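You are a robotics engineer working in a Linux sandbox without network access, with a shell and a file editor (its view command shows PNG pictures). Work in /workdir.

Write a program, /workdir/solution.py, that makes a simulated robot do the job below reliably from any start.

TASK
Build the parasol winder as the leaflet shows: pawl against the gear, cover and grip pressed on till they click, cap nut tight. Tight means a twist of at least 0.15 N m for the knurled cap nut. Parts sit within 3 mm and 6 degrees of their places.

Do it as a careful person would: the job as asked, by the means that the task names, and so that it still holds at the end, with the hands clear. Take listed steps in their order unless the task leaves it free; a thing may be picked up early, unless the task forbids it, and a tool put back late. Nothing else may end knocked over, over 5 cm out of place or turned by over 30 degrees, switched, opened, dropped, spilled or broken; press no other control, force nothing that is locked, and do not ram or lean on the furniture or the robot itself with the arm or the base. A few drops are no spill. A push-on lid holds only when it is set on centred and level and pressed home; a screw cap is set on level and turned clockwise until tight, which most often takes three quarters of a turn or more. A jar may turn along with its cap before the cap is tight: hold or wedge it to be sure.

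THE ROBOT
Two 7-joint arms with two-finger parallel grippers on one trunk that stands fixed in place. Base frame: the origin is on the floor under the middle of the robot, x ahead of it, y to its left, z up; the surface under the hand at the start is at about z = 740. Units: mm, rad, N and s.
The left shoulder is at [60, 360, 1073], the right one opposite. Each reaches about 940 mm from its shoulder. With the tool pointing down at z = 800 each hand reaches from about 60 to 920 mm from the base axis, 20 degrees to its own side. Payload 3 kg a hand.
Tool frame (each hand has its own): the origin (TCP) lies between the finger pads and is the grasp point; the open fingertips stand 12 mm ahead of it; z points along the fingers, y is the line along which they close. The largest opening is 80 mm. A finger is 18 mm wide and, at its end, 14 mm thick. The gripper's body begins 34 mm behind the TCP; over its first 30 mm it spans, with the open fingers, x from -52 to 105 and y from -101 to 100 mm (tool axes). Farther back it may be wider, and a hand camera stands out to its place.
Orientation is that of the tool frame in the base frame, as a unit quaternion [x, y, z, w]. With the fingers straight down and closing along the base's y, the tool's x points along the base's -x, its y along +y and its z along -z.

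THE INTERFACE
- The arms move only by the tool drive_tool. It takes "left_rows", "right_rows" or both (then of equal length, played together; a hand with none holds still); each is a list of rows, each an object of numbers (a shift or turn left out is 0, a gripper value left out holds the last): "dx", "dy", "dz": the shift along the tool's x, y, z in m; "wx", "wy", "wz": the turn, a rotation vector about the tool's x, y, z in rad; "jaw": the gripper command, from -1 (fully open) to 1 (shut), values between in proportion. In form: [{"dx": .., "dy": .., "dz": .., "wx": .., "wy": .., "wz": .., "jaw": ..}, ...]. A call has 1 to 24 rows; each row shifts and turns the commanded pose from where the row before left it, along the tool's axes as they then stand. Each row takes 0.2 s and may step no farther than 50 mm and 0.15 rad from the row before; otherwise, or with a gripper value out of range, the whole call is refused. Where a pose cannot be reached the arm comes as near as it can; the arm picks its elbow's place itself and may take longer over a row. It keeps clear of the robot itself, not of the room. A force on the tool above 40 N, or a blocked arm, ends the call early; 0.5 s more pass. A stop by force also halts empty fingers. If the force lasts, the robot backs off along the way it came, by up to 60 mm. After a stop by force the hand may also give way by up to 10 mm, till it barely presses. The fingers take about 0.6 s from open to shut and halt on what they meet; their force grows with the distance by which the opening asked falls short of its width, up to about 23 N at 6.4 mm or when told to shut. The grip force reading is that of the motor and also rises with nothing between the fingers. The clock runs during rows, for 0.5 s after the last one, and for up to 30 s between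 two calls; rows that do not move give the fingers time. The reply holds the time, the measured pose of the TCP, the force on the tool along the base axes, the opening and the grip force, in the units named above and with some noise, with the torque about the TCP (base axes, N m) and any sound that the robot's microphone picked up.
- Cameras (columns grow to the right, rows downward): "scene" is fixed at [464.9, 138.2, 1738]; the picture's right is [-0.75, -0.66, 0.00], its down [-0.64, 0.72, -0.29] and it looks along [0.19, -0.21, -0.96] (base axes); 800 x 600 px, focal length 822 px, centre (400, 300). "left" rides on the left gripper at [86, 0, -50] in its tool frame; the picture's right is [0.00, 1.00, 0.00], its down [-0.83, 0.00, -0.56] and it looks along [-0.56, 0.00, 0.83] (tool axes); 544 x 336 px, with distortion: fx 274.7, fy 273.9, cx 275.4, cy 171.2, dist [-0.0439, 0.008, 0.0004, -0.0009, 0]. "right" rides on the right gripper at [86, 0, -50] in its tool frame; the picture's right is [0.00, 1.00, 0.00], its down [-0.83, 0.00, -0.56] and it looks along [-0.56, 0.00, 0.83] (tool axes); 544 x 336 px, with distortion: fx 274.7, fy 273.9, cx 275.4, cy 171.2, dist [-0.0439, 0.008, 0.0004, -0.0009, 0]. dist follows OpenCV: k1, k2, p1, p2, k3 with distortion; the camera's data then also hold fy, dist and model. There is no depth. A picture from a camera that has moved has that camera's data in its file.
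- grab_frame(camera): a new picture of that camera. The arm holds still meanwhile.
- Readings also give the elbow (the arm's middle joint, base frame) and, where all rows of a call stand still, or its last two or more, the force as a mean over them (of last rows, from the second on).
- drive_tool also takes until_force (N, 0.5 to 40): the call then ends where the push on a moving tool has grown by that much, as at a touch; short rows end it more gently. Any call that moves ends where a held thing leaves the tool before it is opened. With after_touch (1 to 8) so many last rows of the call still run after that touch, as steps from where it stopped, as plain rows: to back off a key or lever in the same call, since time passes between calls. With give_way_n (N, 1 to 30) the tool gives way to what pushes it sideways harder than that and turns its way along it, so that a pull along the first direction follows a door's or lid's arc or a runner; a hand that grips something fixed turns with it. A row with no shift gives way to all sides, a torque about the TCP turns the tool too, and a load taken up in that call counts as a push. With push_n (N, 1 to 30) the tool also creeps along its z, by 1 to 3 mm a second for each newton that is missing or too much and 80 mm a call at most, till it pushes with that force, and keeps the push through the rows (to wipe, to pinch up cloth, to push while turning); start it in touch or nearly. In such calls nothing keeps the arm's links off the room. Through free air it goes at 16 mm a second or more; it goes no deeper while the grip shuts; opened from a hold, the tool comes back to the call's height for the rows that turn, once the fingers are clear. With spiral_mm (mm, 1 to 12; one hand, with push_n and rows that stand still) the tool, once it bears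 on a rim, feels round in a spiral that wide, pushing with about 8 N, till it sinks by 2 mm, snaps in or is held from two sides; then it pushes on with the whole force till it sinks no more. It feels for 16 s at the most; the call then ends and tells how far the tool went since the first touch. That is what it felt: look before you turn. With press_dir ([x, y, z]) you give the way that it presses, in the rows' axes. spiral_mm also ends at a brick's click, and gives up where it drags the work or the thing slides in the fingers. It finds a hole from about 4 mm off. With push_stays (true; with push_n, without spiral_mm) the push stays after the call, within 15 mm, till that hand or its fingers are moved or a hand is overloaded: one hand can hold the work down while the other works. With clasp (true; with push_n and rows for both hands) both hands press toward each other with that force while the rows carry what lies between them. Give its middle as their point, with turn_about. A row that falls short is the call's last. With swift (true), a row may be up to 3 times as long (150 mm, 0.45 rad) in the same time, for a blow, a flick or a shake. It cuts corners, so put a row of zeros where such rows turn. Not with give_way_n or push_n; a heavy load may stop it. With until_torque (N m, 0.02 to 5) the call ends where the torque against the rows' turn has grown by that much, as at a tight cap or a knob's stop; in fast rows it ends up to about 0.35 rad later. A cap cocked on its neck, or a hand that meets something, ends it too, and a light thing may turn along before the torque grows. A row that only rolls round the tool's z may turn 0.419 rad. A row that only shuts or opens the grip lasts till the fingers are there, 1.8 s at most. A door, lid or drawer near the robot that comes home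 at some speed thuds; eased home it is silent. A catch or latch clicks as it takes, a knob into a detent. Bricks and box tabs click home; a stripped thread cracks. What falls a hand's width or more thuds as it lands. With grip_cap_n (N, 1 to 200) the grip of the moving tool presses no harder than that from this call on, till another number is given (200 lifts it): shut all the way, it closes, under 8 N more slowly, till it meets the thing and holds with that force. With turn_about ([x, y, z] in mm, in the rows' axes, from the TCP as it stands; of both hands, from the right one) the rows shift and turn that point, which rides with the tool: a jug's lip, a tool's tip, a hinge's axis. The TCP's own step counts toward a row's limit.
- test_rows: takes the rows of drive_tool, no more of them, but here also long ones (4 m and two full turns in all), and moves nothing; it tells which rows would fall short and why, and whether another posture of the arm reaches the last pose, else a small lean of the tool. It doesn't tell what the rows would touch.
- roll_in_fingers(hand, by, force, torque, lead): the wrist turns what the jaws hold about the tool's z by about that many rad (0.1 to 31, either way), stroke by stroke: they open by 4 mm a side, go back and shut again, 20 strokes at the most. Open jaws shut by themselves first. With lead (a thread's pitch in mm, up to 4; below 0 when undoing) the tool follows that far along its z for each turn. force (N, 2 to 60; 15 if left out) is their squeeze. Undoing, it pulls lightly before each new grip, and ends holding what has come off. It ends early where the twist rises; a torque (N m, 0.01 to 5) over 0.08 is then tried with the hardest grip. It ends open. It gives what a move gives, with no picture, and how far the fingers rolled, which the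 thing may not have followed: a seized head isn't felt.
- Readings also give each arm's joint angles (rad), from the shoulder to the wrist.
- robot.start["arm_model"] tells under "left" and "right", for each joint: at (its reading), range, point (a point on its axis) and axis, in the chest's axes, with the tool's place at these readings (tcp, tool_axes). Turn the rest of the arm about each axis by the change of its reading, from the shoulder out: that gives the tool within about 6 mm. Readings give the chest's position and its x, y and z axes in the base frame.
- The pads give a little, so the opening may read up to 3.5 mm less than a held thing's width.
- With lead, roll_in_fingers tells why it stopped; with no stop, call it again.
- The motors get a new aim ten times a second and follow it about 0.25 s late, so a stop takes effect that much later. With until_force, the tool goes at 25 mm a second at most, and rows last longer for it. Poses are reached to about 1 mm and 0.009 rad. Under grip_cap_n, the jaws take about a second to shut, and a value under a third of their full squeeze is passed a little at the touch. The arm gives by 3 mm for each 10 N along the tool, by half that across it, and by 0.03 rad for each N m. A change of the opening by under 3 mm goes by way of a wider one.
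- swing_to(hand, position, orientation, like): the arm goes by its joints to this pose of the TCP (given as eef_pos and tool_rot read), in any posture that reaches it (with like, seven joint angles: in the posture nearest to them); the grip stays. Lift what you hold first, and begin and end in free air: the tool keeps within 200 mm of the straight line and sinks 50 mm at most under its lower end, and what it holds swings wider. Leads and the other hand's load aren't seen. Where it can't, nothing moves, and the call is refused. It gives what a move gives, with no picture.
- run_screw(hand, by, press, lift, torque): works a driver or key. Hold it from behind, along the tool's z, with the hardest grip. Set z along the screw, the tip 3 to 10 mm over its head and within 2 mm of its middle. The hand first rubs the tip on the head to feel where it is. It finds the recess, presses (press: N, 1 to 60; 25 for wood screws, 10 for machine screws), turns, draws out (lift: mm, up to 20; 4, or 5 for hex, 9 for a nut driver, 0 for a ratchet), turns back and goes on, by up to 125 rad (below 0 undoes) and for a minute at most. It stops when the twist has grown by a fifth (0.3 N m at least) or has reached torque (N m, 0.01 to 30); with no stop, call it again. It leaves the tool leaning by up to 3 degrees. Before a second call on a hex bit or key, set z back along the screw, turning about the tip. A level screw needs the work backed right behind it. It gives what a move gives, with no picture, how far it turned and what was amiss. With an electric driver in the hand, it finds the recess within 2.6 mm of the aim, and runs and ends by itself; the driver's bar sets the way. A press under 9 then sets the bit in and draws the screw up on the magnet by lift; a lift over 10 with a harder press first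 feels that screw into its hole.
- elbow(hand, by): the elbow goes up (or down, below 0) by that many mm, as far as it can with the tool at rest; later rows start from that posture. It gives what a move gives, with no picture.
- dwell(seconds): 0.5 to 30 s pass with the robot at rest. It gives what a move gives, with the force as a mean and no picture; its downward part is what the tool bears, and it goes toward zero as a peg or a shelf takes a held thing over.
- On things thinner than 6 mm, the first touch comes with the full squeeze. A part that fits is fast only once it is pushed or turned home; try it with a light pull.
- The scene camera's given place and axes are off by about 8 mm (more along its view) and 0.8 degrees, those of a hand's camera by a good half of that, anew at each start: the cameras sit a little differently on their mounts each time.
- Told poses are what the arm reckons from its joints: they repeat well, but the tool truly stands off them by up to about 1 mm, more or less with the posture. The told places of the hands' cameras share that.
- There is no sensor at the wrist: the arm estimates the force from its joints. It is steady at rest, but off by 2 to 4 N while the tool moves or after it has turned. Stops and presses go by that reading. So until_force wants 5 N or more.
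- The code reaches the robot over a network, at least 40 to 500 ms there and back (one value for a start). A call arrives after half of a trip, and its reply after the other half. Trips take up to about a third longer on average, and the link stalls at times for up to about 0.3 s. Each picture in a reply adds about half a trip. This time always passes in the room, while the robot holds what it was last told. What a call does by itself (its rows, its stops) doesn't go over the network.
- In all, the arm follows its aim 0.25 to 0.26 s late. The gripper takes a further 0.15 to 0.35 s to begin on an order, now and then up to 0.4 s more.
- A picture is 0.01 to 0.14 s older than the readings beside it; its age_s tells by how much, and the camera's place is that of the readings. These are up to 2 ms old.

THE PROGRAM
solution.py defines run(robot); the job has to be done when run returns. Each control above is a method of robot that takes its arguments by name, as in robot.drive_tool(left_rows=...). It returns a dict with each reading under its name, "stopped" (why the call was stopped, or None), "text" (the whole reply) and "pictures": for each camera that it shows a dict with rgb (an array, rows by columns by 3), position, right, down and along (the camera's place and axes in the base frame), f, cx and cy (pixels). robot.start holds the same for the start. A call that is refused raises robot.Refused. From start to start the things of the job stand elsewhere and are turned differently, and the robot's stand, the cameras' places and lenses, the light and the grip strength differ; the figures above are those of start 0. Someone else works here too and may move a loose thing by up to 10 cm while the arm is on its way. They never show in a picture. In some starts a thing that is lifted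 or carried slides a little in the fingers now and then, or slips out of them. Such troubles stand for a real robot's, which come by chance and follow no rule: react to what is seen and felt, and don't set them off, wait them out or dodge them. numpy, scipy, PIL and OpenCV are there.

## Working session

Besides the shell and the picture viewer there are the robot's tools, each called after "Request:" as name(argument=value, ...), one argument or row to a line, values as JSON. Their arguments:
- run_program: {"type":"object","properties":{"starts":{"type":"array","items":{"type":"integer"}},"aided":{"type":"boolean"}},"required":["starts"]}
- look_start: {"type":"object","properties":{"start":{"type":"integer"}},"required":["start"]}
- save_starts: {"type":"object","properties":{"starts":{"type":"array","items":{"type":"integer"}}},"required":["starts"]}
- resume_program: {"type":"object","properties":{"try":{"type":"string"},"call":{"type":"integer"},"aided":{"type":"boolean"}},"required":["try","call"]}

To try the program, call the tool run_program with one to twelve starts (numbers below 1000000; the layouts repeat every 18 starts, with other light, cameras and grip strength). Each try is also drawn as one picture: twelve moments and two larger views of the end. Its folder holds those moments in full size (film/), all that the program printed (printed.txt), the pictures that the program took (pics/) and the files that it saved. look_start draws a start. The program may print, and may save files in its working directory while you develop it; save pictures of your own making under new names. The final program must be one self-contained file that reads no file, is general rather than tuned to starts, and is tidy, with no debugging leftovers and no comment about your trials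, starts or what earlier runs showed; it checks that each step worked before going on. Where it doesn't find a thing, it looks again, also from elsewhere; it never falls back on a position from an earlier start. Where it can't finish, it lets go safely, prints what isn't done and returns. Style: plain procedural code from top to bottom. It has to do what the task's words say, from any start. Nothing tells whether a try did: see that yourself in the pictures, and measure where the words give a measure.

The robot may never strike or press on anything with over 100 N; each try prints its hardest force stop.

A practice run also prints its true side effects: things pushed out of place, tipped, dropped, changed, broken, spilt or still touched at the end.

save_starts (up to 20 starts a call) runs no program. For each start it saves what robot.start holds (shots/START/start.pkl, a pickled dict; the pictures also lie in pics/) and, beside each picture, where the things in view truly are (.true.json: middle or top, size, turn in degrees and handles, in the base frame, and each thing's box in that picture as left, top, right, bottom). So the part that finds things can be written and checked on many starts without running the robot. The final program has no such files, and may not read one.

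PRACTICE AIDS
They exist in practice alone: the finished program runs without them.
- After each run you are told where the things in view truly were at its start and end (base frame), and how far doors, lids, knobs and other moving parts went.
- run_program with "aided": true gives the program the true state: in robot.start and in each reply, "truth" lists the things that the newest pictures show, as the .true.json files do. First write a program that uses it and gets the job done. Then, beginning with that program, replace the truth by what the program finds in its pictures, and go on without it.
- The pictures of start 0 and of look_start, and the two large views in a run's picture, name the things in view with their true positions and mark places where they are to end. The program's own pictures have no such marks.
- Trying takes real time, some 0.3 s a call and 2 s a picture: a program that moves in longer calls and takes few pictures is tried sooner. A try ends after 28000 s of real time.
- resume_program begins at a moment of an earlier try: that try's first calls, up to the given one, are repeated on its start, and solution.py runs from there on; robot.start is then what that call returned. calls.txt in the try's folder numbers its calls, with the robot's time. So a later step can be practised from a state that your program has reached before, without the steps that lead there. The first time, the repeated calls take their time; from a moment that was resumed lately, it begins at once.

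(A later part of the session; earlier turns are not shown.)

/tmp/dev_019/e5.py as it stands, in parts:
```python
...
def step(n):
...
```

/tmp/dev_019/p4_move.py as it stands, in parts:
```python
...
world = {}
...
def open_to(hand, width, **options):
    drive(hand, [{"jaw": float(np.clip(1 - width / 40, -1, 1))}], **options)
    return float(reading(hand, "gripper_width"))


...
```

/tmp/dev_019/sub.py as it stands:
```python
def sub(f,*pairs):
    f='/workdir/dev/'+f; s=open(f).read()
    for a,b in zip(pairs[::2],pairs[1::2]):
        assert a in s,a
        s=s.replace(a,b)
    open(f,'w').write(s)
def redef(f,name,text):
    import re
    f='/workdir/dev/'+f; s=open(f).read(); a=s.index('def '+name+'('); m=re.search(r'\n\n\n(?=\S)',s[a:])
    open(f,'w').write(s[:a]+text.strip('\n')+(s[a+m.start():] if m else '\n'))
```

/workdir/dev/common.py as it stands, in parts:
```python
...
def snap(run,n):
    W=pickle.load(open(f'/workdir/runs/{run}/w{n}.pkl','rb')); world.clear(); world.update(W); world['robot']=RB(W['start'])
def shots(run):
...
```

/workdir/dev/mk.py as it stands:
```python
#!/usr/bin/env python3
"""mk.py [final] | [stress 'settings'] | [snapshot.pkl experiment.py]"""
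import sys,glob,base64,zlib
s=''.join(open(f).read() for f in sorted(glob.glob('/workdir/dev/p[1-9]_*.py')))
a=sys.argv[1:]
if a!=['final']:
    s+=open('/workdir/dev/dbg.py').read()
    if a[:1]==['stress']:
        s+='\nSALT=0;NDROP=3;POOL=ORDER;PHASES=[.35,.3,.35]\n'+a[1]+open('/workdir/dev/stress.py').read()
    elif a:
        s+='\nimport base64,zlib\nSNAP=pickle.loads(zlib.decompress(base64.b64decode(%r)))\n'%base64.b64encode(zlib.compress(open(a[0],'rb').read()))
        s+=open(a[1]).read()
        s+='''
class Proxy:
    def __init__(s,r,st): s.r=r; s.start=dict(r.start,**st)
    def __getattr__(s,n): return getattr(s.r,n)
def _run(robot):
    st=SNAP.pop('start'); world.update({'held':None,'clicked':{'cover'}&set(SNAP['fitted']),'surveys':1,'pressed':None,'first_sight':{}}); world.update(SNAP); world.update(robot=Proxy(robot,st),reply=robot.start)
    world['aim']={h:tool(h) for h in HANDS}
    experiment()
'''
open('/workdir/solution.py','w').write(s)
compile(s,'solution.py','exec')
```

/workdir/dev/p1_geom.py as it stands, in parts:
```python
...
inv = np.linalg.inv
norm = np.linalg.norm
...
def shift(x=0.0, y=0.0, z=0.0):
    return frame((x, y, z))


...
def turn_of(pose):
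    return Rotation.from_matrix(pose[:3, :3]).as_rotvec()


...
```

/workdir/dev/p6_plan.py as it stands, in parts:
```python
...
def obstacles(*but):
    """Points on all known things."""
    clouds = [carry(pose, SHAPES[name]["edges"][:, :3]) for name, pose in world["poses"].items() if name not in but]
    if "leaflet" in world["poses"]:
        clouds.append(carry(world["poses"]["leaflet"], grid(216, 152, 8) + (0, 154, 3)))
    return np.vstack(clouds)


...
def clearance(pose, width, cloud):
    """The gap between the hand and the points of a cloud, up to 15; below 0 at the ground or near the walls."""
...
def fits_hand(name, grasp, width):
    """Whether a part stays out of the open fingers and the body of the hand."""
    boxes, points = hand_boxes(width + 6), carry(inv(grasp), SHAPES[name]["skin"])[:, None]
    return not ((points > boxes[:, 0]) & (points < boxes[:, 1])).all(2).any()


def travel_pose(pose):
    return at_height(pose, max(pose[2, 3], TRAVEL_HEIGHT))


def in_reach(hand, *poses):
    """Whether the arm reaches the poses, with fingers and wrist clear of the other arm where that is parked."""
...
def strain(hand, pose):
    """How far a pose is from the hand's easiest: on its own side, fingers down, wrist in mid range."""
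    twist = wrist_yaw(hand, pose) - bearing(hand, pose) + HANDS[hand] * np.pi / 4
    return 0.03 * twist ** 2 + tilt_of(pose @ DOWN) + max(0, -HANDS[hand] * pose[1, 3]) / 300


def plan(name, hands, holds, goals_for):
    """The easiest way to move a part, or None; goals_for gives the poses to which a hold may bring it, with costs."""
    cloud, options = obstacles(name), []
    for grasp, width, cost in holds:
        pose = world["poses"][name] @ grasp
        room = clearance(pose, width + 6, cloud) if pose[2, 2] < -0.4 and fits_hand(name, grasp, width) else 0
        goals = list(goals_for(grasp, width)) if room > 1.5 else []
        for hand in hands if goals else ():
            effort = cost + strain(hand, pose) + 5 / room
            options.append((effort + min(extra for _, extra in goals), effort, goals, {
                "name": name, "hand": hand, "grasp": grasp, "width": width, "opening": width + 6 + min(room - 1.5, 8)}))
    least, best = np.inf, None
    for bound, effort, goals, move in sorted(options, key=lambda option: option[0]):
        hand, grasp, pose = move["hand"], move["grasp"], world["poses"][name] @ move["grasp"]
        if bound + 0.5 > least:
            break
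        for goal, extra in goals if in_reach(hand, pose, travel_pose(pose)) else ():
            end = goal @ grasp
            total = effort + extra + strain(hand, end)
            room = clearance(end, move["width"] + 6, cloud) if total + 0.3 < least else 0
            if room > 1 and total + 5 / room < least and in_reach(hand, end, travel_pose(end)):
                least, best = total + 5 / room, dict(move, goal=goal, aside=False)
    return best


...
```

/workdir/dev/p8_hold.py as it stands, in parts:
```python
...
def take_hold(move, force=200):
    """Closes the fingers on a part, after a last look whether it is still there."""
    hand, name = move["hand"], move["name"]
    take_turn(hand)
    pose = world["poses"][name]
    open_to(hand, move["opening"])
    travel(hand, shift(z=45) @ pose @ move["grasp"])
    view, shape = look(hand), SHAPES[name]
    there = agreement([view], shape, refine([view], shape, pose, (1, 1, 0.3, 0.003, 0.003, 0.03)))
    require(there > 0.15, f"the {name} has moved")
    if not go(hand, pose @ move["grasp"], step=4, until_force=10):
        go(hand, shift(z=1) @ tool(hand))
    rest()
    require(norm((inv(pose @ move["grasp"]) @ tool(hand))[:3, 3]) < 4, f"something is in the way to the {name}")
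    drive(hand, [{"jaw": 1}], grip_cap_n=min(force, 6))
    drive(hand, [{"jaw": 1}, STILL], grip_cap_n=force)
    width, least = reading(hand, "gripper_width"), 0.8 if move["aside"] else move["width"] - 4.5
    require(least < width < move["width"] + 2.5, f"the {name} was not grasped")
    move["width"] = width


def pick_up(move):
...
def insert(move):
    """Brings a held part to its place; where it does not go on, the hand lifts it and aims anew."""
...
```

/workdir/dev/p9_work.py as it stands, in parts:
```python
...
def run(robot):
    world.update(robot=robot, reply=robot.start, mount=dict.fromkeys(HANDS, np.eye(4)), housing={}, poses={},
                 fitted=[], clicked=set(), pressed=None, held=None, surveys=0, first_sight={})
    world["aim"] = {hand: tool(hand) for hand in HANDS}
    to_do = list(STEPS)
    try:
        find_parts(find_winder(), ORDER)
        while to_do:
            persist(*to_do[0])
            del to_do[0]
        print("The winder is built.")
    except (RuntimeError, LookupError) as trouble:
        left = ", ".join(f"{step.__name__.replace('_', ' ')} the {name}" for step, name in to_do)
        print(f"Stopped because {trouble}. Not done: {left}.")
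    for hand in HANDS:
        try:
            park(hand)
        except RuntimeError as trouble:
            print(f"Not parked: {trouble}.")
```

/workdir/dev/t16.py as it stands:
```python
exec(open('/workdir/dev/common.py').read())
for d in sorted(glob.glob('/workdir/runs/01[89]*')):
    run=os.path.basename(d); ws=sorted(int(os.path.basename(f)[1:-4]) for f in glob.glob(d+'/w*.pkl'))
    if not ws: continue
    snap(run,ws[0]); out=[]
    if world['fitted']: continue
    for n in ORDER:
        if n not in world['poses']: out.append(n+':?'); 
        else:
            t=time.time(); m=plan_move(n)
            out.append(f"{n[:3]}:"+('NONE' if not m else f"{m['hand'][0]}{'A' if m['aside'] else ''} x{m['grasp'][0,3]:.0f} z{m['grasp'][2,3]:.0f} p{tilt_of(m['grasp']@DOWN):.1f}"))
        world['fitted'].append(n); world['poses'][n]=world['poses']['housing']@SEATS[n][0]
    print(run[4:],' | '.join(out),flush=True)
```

```bash
cd /workdir; export OMP_NUM_THREADS=1 OPENBLAS_NUM_THREADS=1; (/usr/bin/time -f "%M KB" python3 dev/t14.py sl 021_start9 021_start13 2>&1 || python3 dev/t14.py sl 021_start9 021_start13) | cut -c1-600 & python3 dev/t17.py | tail -10; wait; dev/show 022_start8 | awk '/INJECT spacer/{f=1} f' | grep -av "^==" | cut -c1-170
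```

```text
bush 23 mean [-0.2  0.5  0.1 -0.5  0.  -0.5] sd [0.8 0.5 0.4 0.5 0.5 0.3]
spindle 21 mean [-0.1  0.6 -0.5 -0.1  0.2 -0.9] sd [0.7 0.4 0.5 0.5 0.4 0.5]
spool 21 mean [-0.   0.4 -0.2 -0.4 -0.1 -0.8] sd [0.7 0.5 0.6 0.4 0.4 0.4]
gear 21 mean [-0.3  0.6 -0.5 -0.6  0.1 -0.7] sd [1.  0.5 0.5 0.6 0.3 0.4]
pawl 20 mean [ 0.1  0.5 -0.4 -0.7  0.1 -0.5] sd [1.4 1.2 0.5 1.  0.4 0.6]
spacer 20 mean [-0.2  0.7 -0.1 -1.   0.2 -0.3] sd [0.7 0.5 1.1 0.6 0.3 0.4]
cover 19 mean [ 0.4  0.5  0.3 -0.6  0.1 -0.3] sd [0.7 0.5 0.5 0.4 0.5 0.6]
crank 18 mean [-0.1  0.5  0.   0.   0.1 -0.4] sd [0.8 0.4 0.4 0.7 0.4 0.7]
nut 18 mean [ 0.1  0.5  0.4 -0.8  0.   0.3] sd [0.7 0.4 0.5 0.4 0.3 0.4]
grip 20 mean [-0.4  0.6  0.2 -0.7  0.1 -0. ] sd [0.9 0.4 0.6 0.5 0.4 0.5]
bash: line 182: /usr/bin/time: No such file or directory
021_start9 cove 0.42 spoo 0.46 gear 0.34 pawl 0.52 cran 0.45 nut 0.44 bush 0.48 spin 0.34 grip 0.39 spac 0.42 | bush 0.61 bush 0.62 bush 0.62 spin 0.44 spoo 0.53 gear 0.56 pawl 0.59 spac 0.31 t34 spac 0.49 t34 [2.32 0.13] cove 0.49 [1.76 0.06] cove 0.53 cran 0.62 cran 0.59 cran 0.61 nut 0.54 grip 0.61 73
021_start13 cove 0.38 (48s) spoo 0.48 gear 0.46 pawl 0.67 cran 0.34 (38s) nut 0.53 bush 0.55 spin 0.36 grip 0.52 spac 0.28 ERR2/7 | bush 0.61 spin 0.37 spin 0.36 spoo 0.51 gear 0.61 pawl 0.57 spac 0.34 t34 spac 0.46 t34 [2.37 0.05] cove 0.38 [1.67 0.07] cove 0.51 [0.52 0.31] no-cove 0.10 [1.87 0.06] cove 0.44 [2.29 0.08] cove 0.53 [2.38 0.05] cove 0.35 [1.65 0.08] cove 0.50 cran 0.48 t9 cran 0.49 t9 cran 0.59 cran 0.61 nut 0.53 grip 0.64 no-grip 0.10 no-grip 0.11 no-grip 0.13 no-grip 0.11 grip 0.59 grip 0.55 212
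INJECT spacer carry 9 18
# 569 [insert, travel] r [-18.2 -1.4 162.6] F [-0.7 7.6 2.1] w 27.0 [heard: thud]
Trying again: the spacer slipped in or from the fingers.
CHECK spacer inf 0.14 2 [-18.3 0. 91.3] yaw -0.2 lean [ 0. -0.] <spacer -7,50 z12 y134 t0> [-18.6 -0.6 122. ] yaw 59.0 lean [-0.5 0.3] <spindle -18,0 z47 y58 t0>
detect spacer [-6.2 50. 17.5] yaw 89.2 lean [-0. 0.] [0.29, 0.13, 0.14, 0.22, 0.14, 0.1, 0.11, 0.06, 0.14] <spacer -7,50 z12 y134 t0>
search spacer 2 0.54 [-6.3 50.2 18.5] yaw 93.6 lean [-0. -0.] <spacer -7,50 z12 y134 t0>
search spacer 2 0.54 [-6.5 50.4 18.8] yaw 87.2 lean [-0. 0.] <spacer -7,50 z12 y134 t0>
pick spacer right fit z 19.0 pitch 0.35 yaws 26.0 89.0 open 8
# 684 [pick_up, take_hold] r [-8. 52.9 64.1] F [-0.3 1.2 1.1] w 30.8 [TOUCH]
Trying again: something is in the way to the spacer.
search spacer 2 0.51 [-6.4 50.2 18.9] yaw 88.9 lean [-0. -0.] <spacer -7,50 z12 y134 t0>
pick spacer right fit z 19.0 pitch 0.35 yaws 27.0 88.0 open 7
# 708 [pick_up, take_hold] r [-8. 53.3 64.1] F [-0.3 -0.3 2.3] w 30.8 [TOUCH]
Trying again: something is in the way to the spacer.
search spacer 2 0.53 [-6.5 50.5 19. ] yaw 89.1 lean [-0. -0.] <spacer -7,50 z12 y134 t0>
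pick spacer right fit z 19.0 pitch 0.35 yaws 18.0 94.0 open 8
grasped [-0.1 0.1 -0.4] [0. 0. 0.] w 22.0 ag 0.54
inhand [-1. -0.1 -1. ] [ 0.9 -0.5 -0.4] ag 0.45 [-19.4 -2.6 145.2] yaw 165.9 lean [ 0.5 -0.9] <spacer -19,-2 z145 y210 t0>
```

```bash
cd /workdir; for s in 15 27; do dev/show 022_start$s | awk '/INJECT pawl/{f=1} f' | cut -c1-150; ls runs/022_start$s/pics | grep png | tail -22 | paste -s; done
```

```text
INJECT pawl carry 10 14
Trying again: the pawl slipped in or from the fingers.
== pawl call 472 t 708.5
CHECK pawl inf 0.17 2 [20. 10.1 80.9] yaw -153.9 lean [0.2 0.2] <pawl 16,2 z76 y173 t60> [-18.6 -0.6 122.3] yaw -2.5 lean [-0. -0.3] <spindle -18,0 z4
detect pawl [] <pawl 16,2 z76 y173 t60>
490_right.png	497_right.png	502_right.png	508_right.png	527_right.png	532_right.png	539_left.png	543_left.png	548_left.png	552_left.png	556_left.png	560_left.png	564_left.png	568_left.png	574_right.png	578_right.png	582_right.png	586_right.png	591_right.png	595_right.png	599_right.png	603_right.png
INJECT pawl carry 14 17
Trying again: the pawl slipped in or from the fingers.
== pawl call 717 t 1175.2
CHECK pawl inf 0.2 2 [20.2 11.1 81.1] yaw -141.4 lean [ 0.2 -0. ] <pawl 5,9 z56 y295 t180> [-17.8 -1.1 121.9] yaw -2.9 lean [-0.3 -0.5] <spindle -18,-
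704_right.png	709_right.png	714_right.png	720_right.png	729_right.png	741_right.png	746_right.png	752_right.png	757_right.png	763_right.png	782_right.png	787_right.png	795_left.png	799_left.png	803_left.png	807_left.png	811_left.png	816_left.png	820_left.png	824_left.png	830_right.png	834_right.png
```

```bash
cd /workdir; python3 - <<'E'
import cv2,numpy as np
T=[]
for f in ('15/pics/527','15/pics/532','27/pics/782','27/pics/787'):
    a=cv2.imread(f'runs/022_start{f}_right.png')[130:290,195:355]; T.append(cv2.resize((255*(a/255)**.6).astype('u1'),(380,380),interpolation=cv2.INTER_CUBIC))
cv2.imwrite('/tmp/m.png',np.hstack(T))
E
```

```text
(no output)
```

View /tmp/m.png

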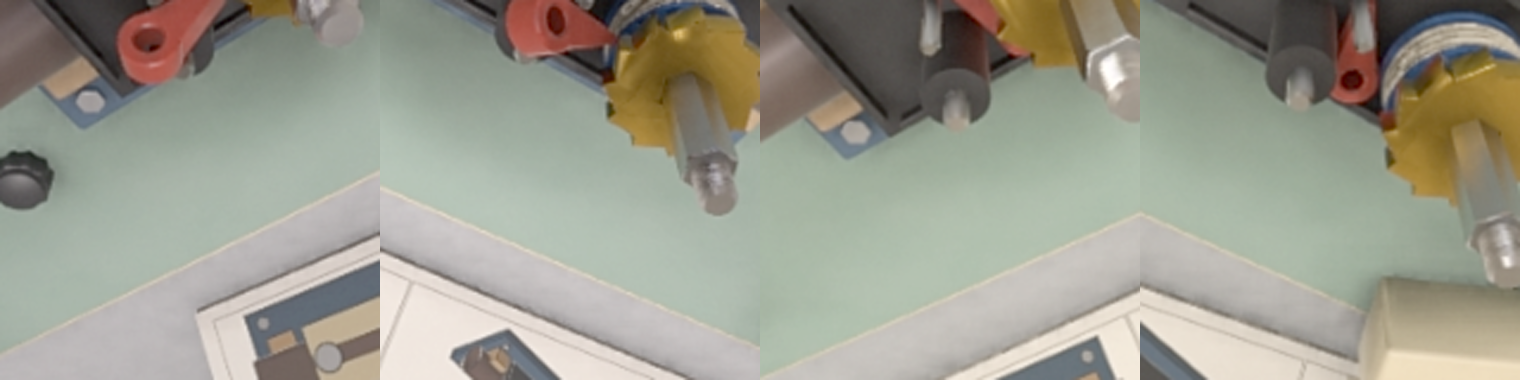

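```bash
cd /workdir; python3 - <<'E'
import sys; sys.path.insert(0,'dev')
from sub import *
redef('p6_plan.py','plan','''
def times_missed(pose):
    """How often a grasp with nearly this pose of the tool has failed."""
    steps = [inv(pose) @ missed for missed in world["missed"]]
    return sum(norm(step[:3, 3]) < 10 and norm(turn_of(step)) < 0.3 for step in steps)


def can_get_to(hand, pose, opening, cloud):
    """Whether the open hand can come straight down to a pose."""
    return (in_reach(hand, pose, travel_pose(pose))
            and all(clearance(shift(z=height) @ pose, opening, cloud) > 0.5 for height in range(12, 72, 12)))


def plan(name, hands, holds, goals_for):
    """The easiest way to move a part, or None; goals_for gives the poses to which a hold may bring it, with costs."""
    cloud, options = obstacles(name), []
    for grasp, width, cost in holds:
        pose = world["poses"][name] @ grasp
        room = clearance(pose, width + 6, cloud) if pose[2, 2] < -0.4 and fits_hand(name, grasp, width) else 0
        goals = list(goals_for(grasp, width)) if room > 1.5 else []
        for hand in hands if goals else ():
            effort = cost + strain(hand, pose) + 5 / room + 2 * times_missed(pose)
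            move = dict(name=name, hand=hand, grasp=grasp, width=width, opening=width + 6 + min(room - 1.5, 8))
            options.append((effort + min(extra for _, extra in goals), effort, goals, move))
    least, best = np.inf, None
    for bound, effort, goals, move in sorted(options, key=lambda option: option[0]):
        hand, grasp, pose = move["hand"], move["grasp"], world["poses"][name] @ move["grasp"]
        if bound + 0.5 > least:
            break
        for goal, extra in goals if can_get_to(hand, pose, move["opening"], cloud) else ():
            end = goal @ grasp
            total = effort + extra + strain(hand, end)
            room = clearance(end, move["width"] + 6, cloud) if total + 0.3 < least else 0
            if room > 1 and total + 5 / room < least and in_reach(hand, end, travel_pose(end)):
                least, best = total + 5 / room, dict(move, goal=goal, aside=False)
    return best
''')
sub('p8_hold.py','''    pose = world["poses"][name]
    open_to(hand, move["opening"])
''','''    pose = world["poses"][name]
    world["missed"].append(pose @ move["grasp"])
    open_to(hand, move["opening"])
''','''    move["width"] = width
''','''    move["width"] = width
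    world["missed"].pop()
''')
sub('p9_work.py','surveys=0, first_sight={})','missed=[], surveys=0, first_sight={})')
sub('common.py',"world.clear(); world.update(W);","world.clear(); world.update({'missed':[],'first_sight':{}}); world.update(W);")
sub('mk.py',"'first_sight':{}}","'first_sight':{},'missed':[]}")
E
export OMP_NUM_THREADS=1 OPENBLAS_NUM_THREADS=1; sed -i "s#runs/01\[89\]\*#runs/02[12]*#" dev/t16.py; python3 dev/t16.py | sed -E 's/ x-?[0-9]+ z[0-9]+ p0.0//g' | cut -c1-170
```

```text
start11 bus:l | spi:r | spo:l | gea:r | paw:r | spa:l | cov:l | cra:l | nut:r | gri:r
start12 bus:l | spi:r | spo:r | gea:r | paw:r | spa:l | cov:l | cra:l | nut:r | gri:r
start13 bus:l | spi:l | spo:l | gea:r | paw:r | spa:l x-3 z19 p0.4 | cov:l | cra:r | nut:r | gri:r
start16 bus:l | spi:r | spo:l | gea:r | paw:r | spa:l | cov:l | cra:r | nut:r | gri:r
start4 bus:l | spi:l | spo:l | gea:r | paw:r | spa:l | cov:l | cra:r | nut:r | gri:r
start5 bus:r | spi:r | spo:l | gea:r | paw:r | spacer:? | cov:l | cra:r | nut:r | gri:r
start7 bus:l | spi:r | spo:l | gea:r | paw:r | spa:r | cov:l x15 z46 p0.2 | cra:l | nut:r | gri:r
start9 bus:l | spi:l | spo:r | gea:r | paw:r | spa:l | cov:l | cra:r | nut:r | gri:r
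start0 bus:l | spi:r | spo:r | gea:r | paw:r | spa:l | cov:l | cra:r | nut:r | gri:r
start1 bus:l | spi:r | spo:l | gea:r | paw:r | spa:l | cov:l | cra:r | nut:r | gri:r
start10 bus:l | spi:l | spo:l | gea:r | paw:r | spa:l | cov:l | cra:r | nut:r | gri:r
start14 bus:l | spi:l | spo:l | gea:r | paw:r | spa:l | cov:l | cra:l | nut:r | gri:r
start15 bus:l | spi:l | spo:r | gea:r | paw:r | spa:l | cov:l x11 z46 p0.4 | cra:r | nut:r | gri:r
start17 bus:r | spi:r | spo:r | gea:r | paw:r | spa:l | cov:l | cra:r | nut:r | gri:r
start2 bus:l | spi:l x0 z60 p0.4 | spo:l | gea:r | paw:r | spacer:? | cov:l x13 z46 p0.2 | cra:r x-1 z23 p0.2 | nut:r | gri:r
start22 bus:l | spi:l | spo:l | gear:? | paw:r | spa:l | cov:l | cra:r | nut:r x-2 z17 p0.2 | gri:r
start27 bus:l | spi:l | spo:l | gea:r | paw:r | spa:l | cov:l | cra:r | nut:r x1 z14 p0.2 | gri:r
start3 bus:l | spi:r | spo:l | gea:r | paw:r | spa:l | cov:l | cra:r | nut:r | gri:r
start6 bus:l | spi:l | spo:l | gea:r | paw:r | spa:l | cov:l | cra:r | nut:r | gri:r
start8 bus:r | spi:r | spo:l | gea:r x2 z15 p0.2 | paw:r | spa:r | cov:l | cra:r | nut:r | gri:r
```

Request:
run_program(
  starts=[0,1,2,3,10,14,17,22],
  aided=true,
)

```text
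start 0: the program ran to its end; ended at 2686 s after 1609 calls; force stops 0; side effects: none; picture: runs/023_start0/film.png
truly, at the start (base frame, mm): small white bush middle [522.0, 17.0, 750.0], turned -124.0 degrees; winder spindle middle [754.0, -345.0, 782.0], turned 22.0 degrees; cord spool middle [550.0, -54.0, 749.0], turned 117.0 degrees; brass ratchet gear middle [576.0, -304.0, 755.0], turned 22.0 degrees; spacer sleeve middle [697.0, 213.0, 758.0], turned -107.0 degrees; crank arm middle [804.0, -138.0, 765.0], turned 131.0 degrees; red pawl middle [680.0, -272.0, 755.0], turned 49.0 degrees; beige winder cover middle [802.0, 223.0, 772.0], turned -105.0 degrees; knurled cap nut middle [722.0, -191.0, 759.0], turned -134.0 degrees; grey crank grip middle [758.0, -280.0, 770.0], turned -2.0 degrees; winder housing middle [660.0, -30.0, 798.0], turned -90.0 degrees; winder job board middle [695.0, -30.0, 755.0], turned -90.0 degrees
truly, at the end (base frame, mm): spacer sleeve middle [661.0, -11.0, 851.0], turned -99.0 degrees; crank arm middle [660.0, -40.0, 872.0], turned -91.0 degrees; beige winder cover middle [660.0, -30.0, 829.0], turned -90.0 degrees; knurled cap nut middle [660.0, -11.0, 882.0], turned 119.0 degrees; grey crank grip middle [659.0, -71.0, 886.0], turned -64.0 degrees

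start 1: the program ran to its end; ended at 2012 s after 1309 calls; force stops 0; side effects: none; picture: runs/023_start1/film.png
truly, at the start (base frame, mm): small white bush middle [546.0, 207.0, 760.0], turned -45.0 degrees; winder spindle middle [757.0, -5.0, 793.0], turned -45.0 degrees; cord spool middle [467.0, 104.0, 749.0], turned -20.0 degrees; brass ratchet gear middle [521.0, -266.0, 755.0], turned -52.0 degrees; spacer sleeve middle [619.0, 290.0, 747.0], turned 151.0 degrees; crank arm middle [575.0, -366.0, 760.0], turned -95.0 degrees; red pawl middle [707.0, -261.0, 755.0], turned -29.0 degrees; beige winder cover middle [728.0, 138.0, 772.0], turned 165.0 degrees; knurled cap nut middle [613.0, -208.0, 759.0], turned -35.0 degrees; grey crank grip middle [766.0, -242.0, 770.0], turned 36.0 degrees; winder housing middle [610.0, -30.0, 798.0], turned -90.0 degrees; winder job board middle [645.0, -30.0, 755.0], turned -90.0 degrees
truly, at the end (base frame, mm): brass ratchet gear middle [610.0, -11.0, 840.0], turned -38.0 degrees; spacer sleeve middle [610.0, -12.0, 851.0], turned 138.0 degrees; crank arm middle [610.0, -40.0, 872.0], turned -91.0 degrees; beige winder cover middle [610.0, -30.0, 829.0], turned -90.0 degrees; knurled cap nut middle [610.0, -12.0, 882.0], turned -157.0 degrees; grey crank grip middle [609.0, -72.0, 886.0], turned -14.0 degrees

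start 2: the program ran to its end; ended at 4531 s after 2790 calls; force stops 0; side effects: none; picture: runs/023_start2/film.png
truly, at the start (base frame, mm): small white bush middle [713.0, 289.0, 749.0], turned -120.0 degrees; winder spindle middle [841.0, 31.0, 793.0], turned 101.0 degrees; cord spool middle [725.0, 211.0, 760.0], turned 124.0 degrees; brass ratchet gear middle [665.0, -275.0, 755.0], turned 90.0 degrees; spacer sleeve middle [610.0, -47.0, 751.0], turned 93.0 degrees; crank arm middle [840.0, -32.0, 765.0], turned -38.0 degrees; red pawl middle [798.0, -243.0, 755.0], turned -55.0 degrees; beige winder cover middle [851.0, 191.0, 772.0], turned -80.0 degrees; knurled cap nut middle [717.0, -219.0, 759.0], turned -150.0 degrees; grey crank grip middle [836.0, -309.0, 770.0], turned 178.0 degrees; winder housing middle [710.0, -30.0, 798.0], turned -90.0 degrees; winder job board middle [745.0, -30.0, 755.0], turned -90.0 degrees
truly, at the end (base frame, mm): spacer sleeve middle [711.0, -12.0, 851.0], turned 47.0 degrees; crank arm middle [710.0, -41.0, 871.0], turned -92.0 degrees; beige winder cover middle [710.0, -30.0, 829.0], turned -90.0 degrees; knurled cap nut middle [711.0, -13.0, 882.0], turned -32.0 degrees; grey crank grip middle [709.0, -73.0, 886.0], turned -90.0 degrees

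start 3: the program ran to its end; ended at 2657 s after 1546 calls; force stops 0; side effects: none; picture: runs/023_start3/film.png
truly, at the start (base frame, mm): small white bush middle [508.0, 121.0, 749.0], turned 46.0 degrees; winder spindle middle [619.0, -249.0, 793.0], turned 84.0 degrees; cord spool middle [512.0, -1.0, 757.0], turned -58.0 degrees; brass ratchet gear middle [530.0, -176.0, 755.0], turned -152.0 degrees; spacer sleeve middle [530.0, 172.0, 758.0], turned 16.0 degrees; crank arm middle [712.0, -38.0, 765.0], turned -118.0 degrees; red pawl middle [655.0, -196.0, 755.0], turned 70.0 degrees; beige winder cover middle [739.0, 246.0, 772.0], turned 62.0 degrees; knurled cap nut middle [622.0, -129.0, 759.0], turned -170.0 degrees; grey crank grip middle [684.0, -263.0, 770.0], turned 110.0 degrees; winder housing middle [610.0, 20.0, 798.0], turned -90.0 degrees; winder job board middle [645.0, 20.0, 755.0], turned -90.0 degrees
truly, at the end (base frame, mm): spacer sleeve middle [610.0, 39.0, 851.0], turned -24.0 degrees; crank arm middle [610.0, 10.0, 872.0], turned -91.0 degrees; beige winder cover middle [610.0, 20.0, 829.0], turned -90.0 degrees; knurled cap nut middle [610.0, 38.0, 882.0], turned 88.0 degrees; grey crank grip middle [609.0, -22.0, 886.0], turned 33.0 degrees

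start 10: the program ran to its end; ended at 1210 s after 766 calls; force stops 0; side effects: none; picture: runs/023_start10/film.png
truly, at the start (base frame, mm): small white bush middle [521.0, 15.0, 760.0], turned 111.0 degrees; winder spindle middle [513.0, 84.0, 782.0], turned 19.0 degrees; cord spool middle [524.0, 197.0, 760.0], turned -129.0 degrees; brass ratchet gear middle [434.0, -219.0, 744.0], turned -142.0 degrees; spacer sleeve middle [616.0, 220.0, 758.0], turned -94.0 degrees; crank arm middle [628.0, -299.0, 762.0], turned 94.0 degrees; red pawl middle [575.0, -230.0, 755.0], turned 148.0 degrees; beige winder cover middle [720.0, 210.0, 772.0], turned -90.0 degrees; knurled cap nut middle [583.0, -182.0, 759.0], turned -64.0 degrees; grey crank grip middle [728.0, -254.0, 770.0], turned -99.0 degrees; winder housing middle [610.0, 20.0, 798.0], turned -90.0 degrees; winder job board middle [645.0, 20.0, 755.0], turned -90.0 degrees; winder leaflet middle [905.0, -39.0, 873.0], turned -91.0 degrees
truly, at the end (base frame, mm): small white bush middle [609.0, 37.0, 805.0], turned -165.0 degrees; winder spindle middle [609.0, 37.0, 840.0], turned 31.0 degrees; cord spool middle [609.0, 37.0, 827.0], turned -149.0 degrees; brass ratchet gear middle [609.0, 36.0, 840.0], turned -149.0 degrees; spacer sleeve middle [616.0, 220.0, 758.0], turned -94.0 degrees; crank arm middle [628.0, -299.0, 761.0], turned 94.0 degrees; red pawl middle [574.0, -230.0, 755.0], turned 148.0 degrees; beige winder cover middle [720.0, 210.0, 772.0], turned -90.0 degrees; knurled cap nut middle [583.0, -182.0, 759.0], turned -64.0 degrees; grey crank grip middle [728.0, -254.0, 770.0], turned -99.0 degrees

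start 14: the program ran to its end; ended at 2423 s after 1634 calls; force stops 0; side effects: none; picture: runs/023_start14/film.png
truly, at the start (base frame, mm): small white bush middle [500.0, 135.0, 749.0], turned 154.0 degrees; winder spindle middle [699.0, 127.0, 793.0], turned -169.0 degrees; cord spool middle [609.0, 298.0, 760.0], turned -30.0 degrees; brass ratchet gear middle [537.0, -228.0, 755.0], turned 67.0 degrees; spacer sleeve middle [482.0, 53.0, 747.0], turned -149.0 degrees; crank arm middle [721.0, -22.0, 765.0], turned 138.0 degrees; red pawl middle [613.0, -253.0, 755.0], turned -140.0 degrees; beige winder cover middle [711.0, 271.0, 772.0], turned -25.0 degrees; knurled cap nut middle [619.0, -160.0, 759.0], turned -17.0 degrees; grey crank grip middle [726.0, -263.0, 770.0], turned -159.0 degrees; winder housing middle [610.0, 20.0, 798.0], turned -90.0 degrees; winder job board middle [645.0, 20.0, 755.0], turned -90.0 degrees
truly, at the end (base frame, mm): spacer sleeve middle [610.0, 39.0, 851.0], turned 142.0 degrees; crank arm middle [611.0, 9.0, 871.0], turned -90.0 degrees; beige winder cover middle [610.0, 20.0, 829.0], turned -90.0 degrees; knurled cap nut middle [611.0, 38.0, 882.0], turned -177.0 degrees; grey crank grip middle [610.0, -22.0, 886.0], turned -134.0 degrees

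start 17: the program ran to its end; ended at 2297 s after 1282 calls; force stops 0; side effects: none; picture: runs/023_start17/film.png
truly, at the start (base frame, mm): small white bush middle [694.0, -37.0, 760.0], turned 98.0 degrees; winder spindle middle [633.0, -282.0, 793.0], turned 35.0 degrees; cord spool middle [494.0, 20.0, 749.0], turned 13.0 degrees; brass ratchet gear middle [553.0, -361.0, 755.0], turned 168.0 degrees; spacer sleeve middle [556.0, 231.0, 752.0], turned 109.0 degrees; crank arm middle [495.0, -125.0, 760.0], turned -124.0 degrees; red pawl middle [684.0, -316.0, 755.0], turned -171.0 degrees; beige winder cover middle [712.0, 127.0, 772.0], turned -100.0 degrees; knurled cap nut middle [670.0, -218.0, 759.0], turned 81.0 degrees; grey crank grip middle [767.0, -278.0, 770.0], turned -74.0 degrees; winder housing middle [610.0, -80.0, 798.0], turned -90.0 degrees; winder job board middle [645.0, -80.0, 755.0], turned -90.0 degrees; winder leaflet middle [920.0, -171.0, 873.0], turned -92.0 degrees
truly, at the end (base frame, mm): spacer sleeve middle [611.0, -62.0, 851.0], turned -72.0 degrees; crank arm middle [610.0, -90.0, 872.0], turned -91.0 degrees; beige winder cover middle [610.0, -80.0, 829.0], turned -90.0 degrees; knurled cap nut middle [610.0, -62.0, 882.0], turned -5.0 degrees; grey crank grip middle [609.0, -122.0, 886.0], turned -8.0 degrees; winder housing middle [610.0, -80.0, 798.0], turned -90.0 degrees

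start 22: the program ran to its end; ended at 2938 s after 1796 calls; force stops 0; side effects: none; picture: runs/023_start22/film.png
truly, at the start (base frame, mm): small white bush middle [722.0, 236.0, 760.0], turned -96.0 degrees; winder spindle middle [501.0, 192.0, 782.0], turned 86.0 degrees; cord spool middle [490.0, 355.0, 749.0], turned -158.0 degrees; brass ratchet gear middle [508.0, -162.0, 751.0], turned -120.0 degrees; spacer sleeve middle [735.0, 278.0, 758.0], turned 172.0 degrees; crank arm middle [625.0, -244.0, 754.0], turned 179.0 degrees; red pawl middle [619.0, -139.0, 755.0], turned -75.0 degrees; beige winder cover middle [710.0, 154.0, 772.0], turned 89.0 degrees; knurled cap nut middle [609.0, -81.0, 759.0], turned 84.0 degrees; grey crank grip middle [753.0, -144.0, 770.0], turned -44.0 degrees; winder housing middle [610.0, 70.0, 798.0], turned -90.0 degrees; winder job board middle [645.0, 70.0, 755.0], turned -90.0 degrees
truly, at the end (base frame, mm): spacer sleeve middle [610.0, 88.0, 851.0], turned 141.0 degrees; crank arm middle [610.0, 60.0, 871.0], turned -91.0 degrees; beige winder cover middle [610.0, 70.0, 829.0], turned -90.0 degrees; knurled cap nut middle [611.0, 88.0, 882.0], turned 29.0 degrees; grey crank grip middle [610.0, 28.0, 886.0], turned -29.0 degrees; winder housing middle [610.0, 70.0, 798.0], turned -90.0 degrees
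```

```bash
cd /workdir; pkill -f memlog; tail -3 /tmp/mem.log; sort -k2 -n /tmp/mem.log | tail -2; dev/sum 023 | cut -c1-220 | head -150
```

```text
## 023_start0: *carry|bush fell|bush was not grasped.|*carry|spindle fell|*lift|gear fell|spacer fell|*near|spacer fell|twists 64 .. 1.0 1.5 1.8|[391, 386] maxF (11, 1259)|END 10 {grip, cover} <spindle -19,0 z47 y53 t1> 
## 023_start1: *carry|bush fell|*lift|spindle fell|*lift|spool fell|twists 64 .. 0.4 1.7 2.3|*near|[391, 390] maxF (13, 742)|END 10 {cover, grip} <spindle -19,0 z47 y54 t1> <pawl 14,5 z85 y223 t0> <cover -0,0 z56 y0 t0> 
## 023_start10: *carry|bush fell|*near|Stopped because the gear was not found. Not done: fit the gear, fit the pawl, turn into place the pawl, fit the spacer, fit the cover, click home the cover, fit the crank, fit the n
## 023_start14: bush is not where it was seen.|*carry|bush fell|*carry|spindle fell|*carry|gear fell|twists 63 .. 0.3 0.8 1.8|*carry|grip fell|[390, 389] maxF (9, 1142)|END 10 {grip, cover} <spindle -18,1 z47 y174 t1> <p
## 023_start17: *lift|pawl fell|*near|spacer fell|*carry|crank fell|twists 63 .. 0.3 0.8 1.8|*carry|grip fell|[390, 385] maxF (7, 720)|END 10 {cover, grip} <spindle -19,0 z47 y173 t1> <pawl 15,5 z85 y222 t0> <cover -0,0 
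## 023_start2: *near|spool fell|*carry|pawl fell|*lift|cover fell|cover is not where it was seen.|Trying again: something is in the way to the cover.|cover was not grasped.|Trying again: something is in the way to the co
## 023_start22: *carry|bush fell|*carry|gear fell|*near|spacer fell|twists 63 .. 0.2 0.7 2.3|*carry|grip fell|[390, 404] maxF (15, 1281)|END 10 {grip, cover} <spindle -18,1 z47 y174 t1> <pawl 14,6 z85 y222 t0> <cover -0,
## 023_start3: *carry|2 bush fell|*lift|spool fell|*near|gear fell|nut fell|The nut could not be put back: the nut fell|twists 63 .. 0.2 0.6 2.0|*carry|grip fell|[389, 385] maxF (6, 1514)|END 10 {cover, grip} <spindle -1tail: cannot open '/tmp/mem.log' for reading: No such file or directory
sort: cannot read: /tmp/mem.log: No such file or directory
```

```bash
cd /workdir; cat dev/p9_work.py
```

```text
# ---------------------------------------------------------------- the steps of the job

# In degrees: a part's turn on the housing, how closely it is set, and how far it may stray afterwards.
TURNS = {"spindle": (0, 3, 10), "pawl": (220.5, 1.5, 3.5), "crank": (0, 4, 8)}
NUT_LEAD = 1.25
# The twist on the crank, in N m, for each mm by which the hand that braces it gives way.
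BRACE_STIFFNESS = 0.154


def next_move(name):
    """Measures a part from close by and plans its move; None if no hand gets at it."""
    pose, move = world["poses"][name], plan_move(name)
    hand = move["hand"] if move else nearer_hand(pose)
    yaw = wrist_yaw(hand, pose @ move["grasp"]) if move else 0
    require(locate(hand, name, yaw) > 0, f"the {name} is not where it was seen")
    return plan_move(name, [hand]) or plan_move(name)


def make_room(name, planner):
    """The move of a loose part that keeps a planner from moving this one, or None."""
    other = in_the_way(name, planner)
    return other and (next_move(other) or plan_rough_move(other))


def is_fitted(hand, name):
    if inspect(hand, name) < PROUD[name]:
        world["fitted"].append(name)
    return name in world["fitted"]


def fit(name):
    """Makes one move towards fitting a part; True once it sits at its place."""
    if name not in world["poses"]:
        if is_fitted("right", name):
            return True
        if name not in world["poses"] or not locate("right", name, 0):
            find_again(name)
    if name == "cover":
        turn_back("spindle", "gear")
        turn_back("pawl", "pawl")
    if name == "grip":
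        require(click_home("cover") and turn_back("crank", "crank"), "the crank is not ready for the grip")
    move = next_move(name) or make_room(name, plan_move) or plan_rough_move(name) or make_room(name, plan_rough_move)
    require(move, f"no hand can get at the {name}")
    pick_up(move)
    if move["aside"]:
        put_down(move, move["goal"])
        return False
    insert(move)
    let_go(move["hand"])
    return is_fitted(move["hand"], name)


def click_home(name):
    """Unless the cover is known to be latched, presses it down with the fingertips astride the crank's place."""
    if name not in world["clicked"]:
        world["pressed"] = name
        take_turn("left")
        touch = world["poses"]["housing"] @ SEATS[name][0] @ hand_pose((21, 0, 42.6), 0, -0.15) @ shift(z=-12)
        open_to("left", 30)
        travel("left", shift(z=25) @ touch)
        go("left", shift(z=-3) @ touch, step=2, until_force=6)
        # A cover that bears the full push at its seat without a sound was latched already.
        if press_till_click("left", name) or tool("left")[2, 3] < touch[2, 3] + 3.5:
            world["clicked"].add(name)
        rise("left")
    return name in world["clicked"]


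def swivel(name, pivot, angle):
    """Takes a fitted part lightly, turns it about an upright axis, and looks at it again."""
    goal = about(pivot, turn(z=angle)) @ world["poses"][name]
    step = inv(world["poses"][name]) @ goal
    move = plan(name, HANDS, grasps(name, (0,)), lambda *_: [(goal, 0)])
    require(move, f"no hand can get at the {name}")
    take_hold(move, 5)
    go(move["hand"], world["aim"][move["hand"]] @ inv(move["grasp"]) @ step @ move["grasp"], step=1, spin=0.03)
    let_go(move["hand"])
    require(inspect(move["hand"], name) < PROUD[name], f"the {name} has left its place")


def turn_error(name):
    yaw = yaw_of(inv(world["poses"]["housing"]) @ world["poses"][name])
    return wrap(yaw - np.radians(TURNS[name][0]), 2 * np.pi / FOLDS[name])


def turn_into_place(name):
    """Turns the pawl against the gear, or spindle or crank so that the crank points along the housing."""
    if abs(turn_error(name)) < np.radians(TURNS[name][1]):
        return True
    swivel(name, world["poses"][name][:3, 3], -turn_error(name))
    return False


def turn_back(name, witness):
    """Turns a fitted part back if a new look at the witness shows it knocked round; tells whether that is seated."""
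    seated = inspect("right", witness) < PROUD[witness]
    if seated and abs(turn_error(name)) > np.radians(TURNS[name][2]):
        persist(turn_into_place, name)
    return seated


def line_up(name):
    """Turns the crank by its grip till it points along the housing."""
    housing = world["poses"]["housing"]
    aside = carry(inv(housing) @ world["poses"][name], SHAPES[name]["middle"])[1]
    if abs(aside) < 1.5:
        return True
    swivel(name, carry(housing, SEATS["crank"][0][:3, 3]), -aside / 60)
    return False


def brace_crank():
    """Closes the right hand round the crank's end, so that the spindle cannot turn along with the nut."""
    brace = world["housing"]["right"] @ hand_pose((48, 3.3, 119), np.pi, -1.0)
    take_turn("right")
    open_to("right", 45)
    travel("right", shift(z=40) @ brace)
    require(go("right", brace, step=4, until_force=10), "the crank cannot be braced")
    drive("right", [{"jaw": 1 - width / 40} for width in (35, 27, 22, 19, 16.5)])


def tighten(name):
    """Screws the nut down stroke by stroke with the left hand, till the bracing hand feels it tight."""
    turn_back("crank", "crank")
    height = inspect("left", name)
    require(height < PROUD[name], "the nut has left the spindle")
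    seated = world["housing"]["left"] @ SEATS[name][0] @ hand_pose((0, 0, 14), 0.8)
    brace_crank()
    open_to("left", 38)
    travel("left", shift(z=height + 30) @ seated)
    require(go("left", shift(z=height) @ seated, step=4, until_force=10), "the nut cannot be reached")
    twists, tight = [0, 0], False
    while len(twists) < 90 and not tight:
        if reading("left", "elbow")[1] > 380:
            command("elbow", hand="left", by=100)
        world["aim"]["left"] = tool("left")
        go("left", shift(z=max(height, -0.5)) @ seated)
        drive("left", [{"jaw": 1}, STILL], grip_cap_n=200)
        require(abs(reading("left", "gripper_width") - 25) < 2.5, "the nut was not grasped")
        slack = tool("right")[:3, 3]
        for _ in range(2):
            drive("left", [{"wz": np.pi / 25, "dz": NUT_LEAD / 50 / 1000}] * 5)
            twists.append(BRACE_STIFFNESS * (slack - tool("right")[:3, 3]) @ world["housing"]["right"][:3, 1])
            height -= NUT_LEAD / 10
            tight = twists[-1] > 0.27 or min(twists[-3:]) > 0.16
            if tight:
                break
        open_to("left", 38)
    world["aim"] = {hand: tool(hand) for hand in HANDS}
    rise("left")
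    park("left")
    open_to("right", 45)
    rise("right")
    return inspect("right", name) < 1.5 and tight


STEPS = ((fit, "bush"), (fit, "spindle"), (turn_into_place, "spindle"), (fit, "spool"), (fit, "gear"),
         (fit, "pawl"), (turn_into_place, "pawl"), (fit, "spacer"), (fit, "cover"), (click_home, "cover"),
         (fit, "crank"), (fit, "nut"), (tighten, "nut"), (fit, "grip"), (line_up, "grip"), (click_home, "cover"))


def persist(step, name):
    """Repeats a step until it tells that it is done."""
    for _ in range(15):
        try:
            if step(name):
                return
        except RuntimeError as trouble:
            print(f"Trying again: {trouble}.")
            clear_hands()
    raise RuntimeError("fifteen attempts failed")


def run(robot):
    world.update(robot=robot, reply=robot.start, mount=dict.fromkeys(HANDS, np.eye(4)), housing={}, poses={},
                 fitted=[], clicked=set(), pressed=None, held=None, missed=[], surveys=0, first_sight={})
    world["aim"] = {hand: tool(hand) for hand in HANDS}
    to_do = list(STEPS)
    try:
        find_parts(find_winder(), ORDER)
        while to_do:
            persist(*to_do[0])
            del to_do[0]
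        print("The winder is built.")
    except (RuntimeError, LookupError) as trouble:
        left = ", ".join(f"{step.__name__.replace('_', ' ')} the {name}" for step, name in to_do)
        print(f"Stopped because {trouble}. Not done: {left}.")
    for hand in HANDS:
        try:
            park(hand)
        except RuntimeError as trouble:
            print(f"Not parked: {trouble}.")
```

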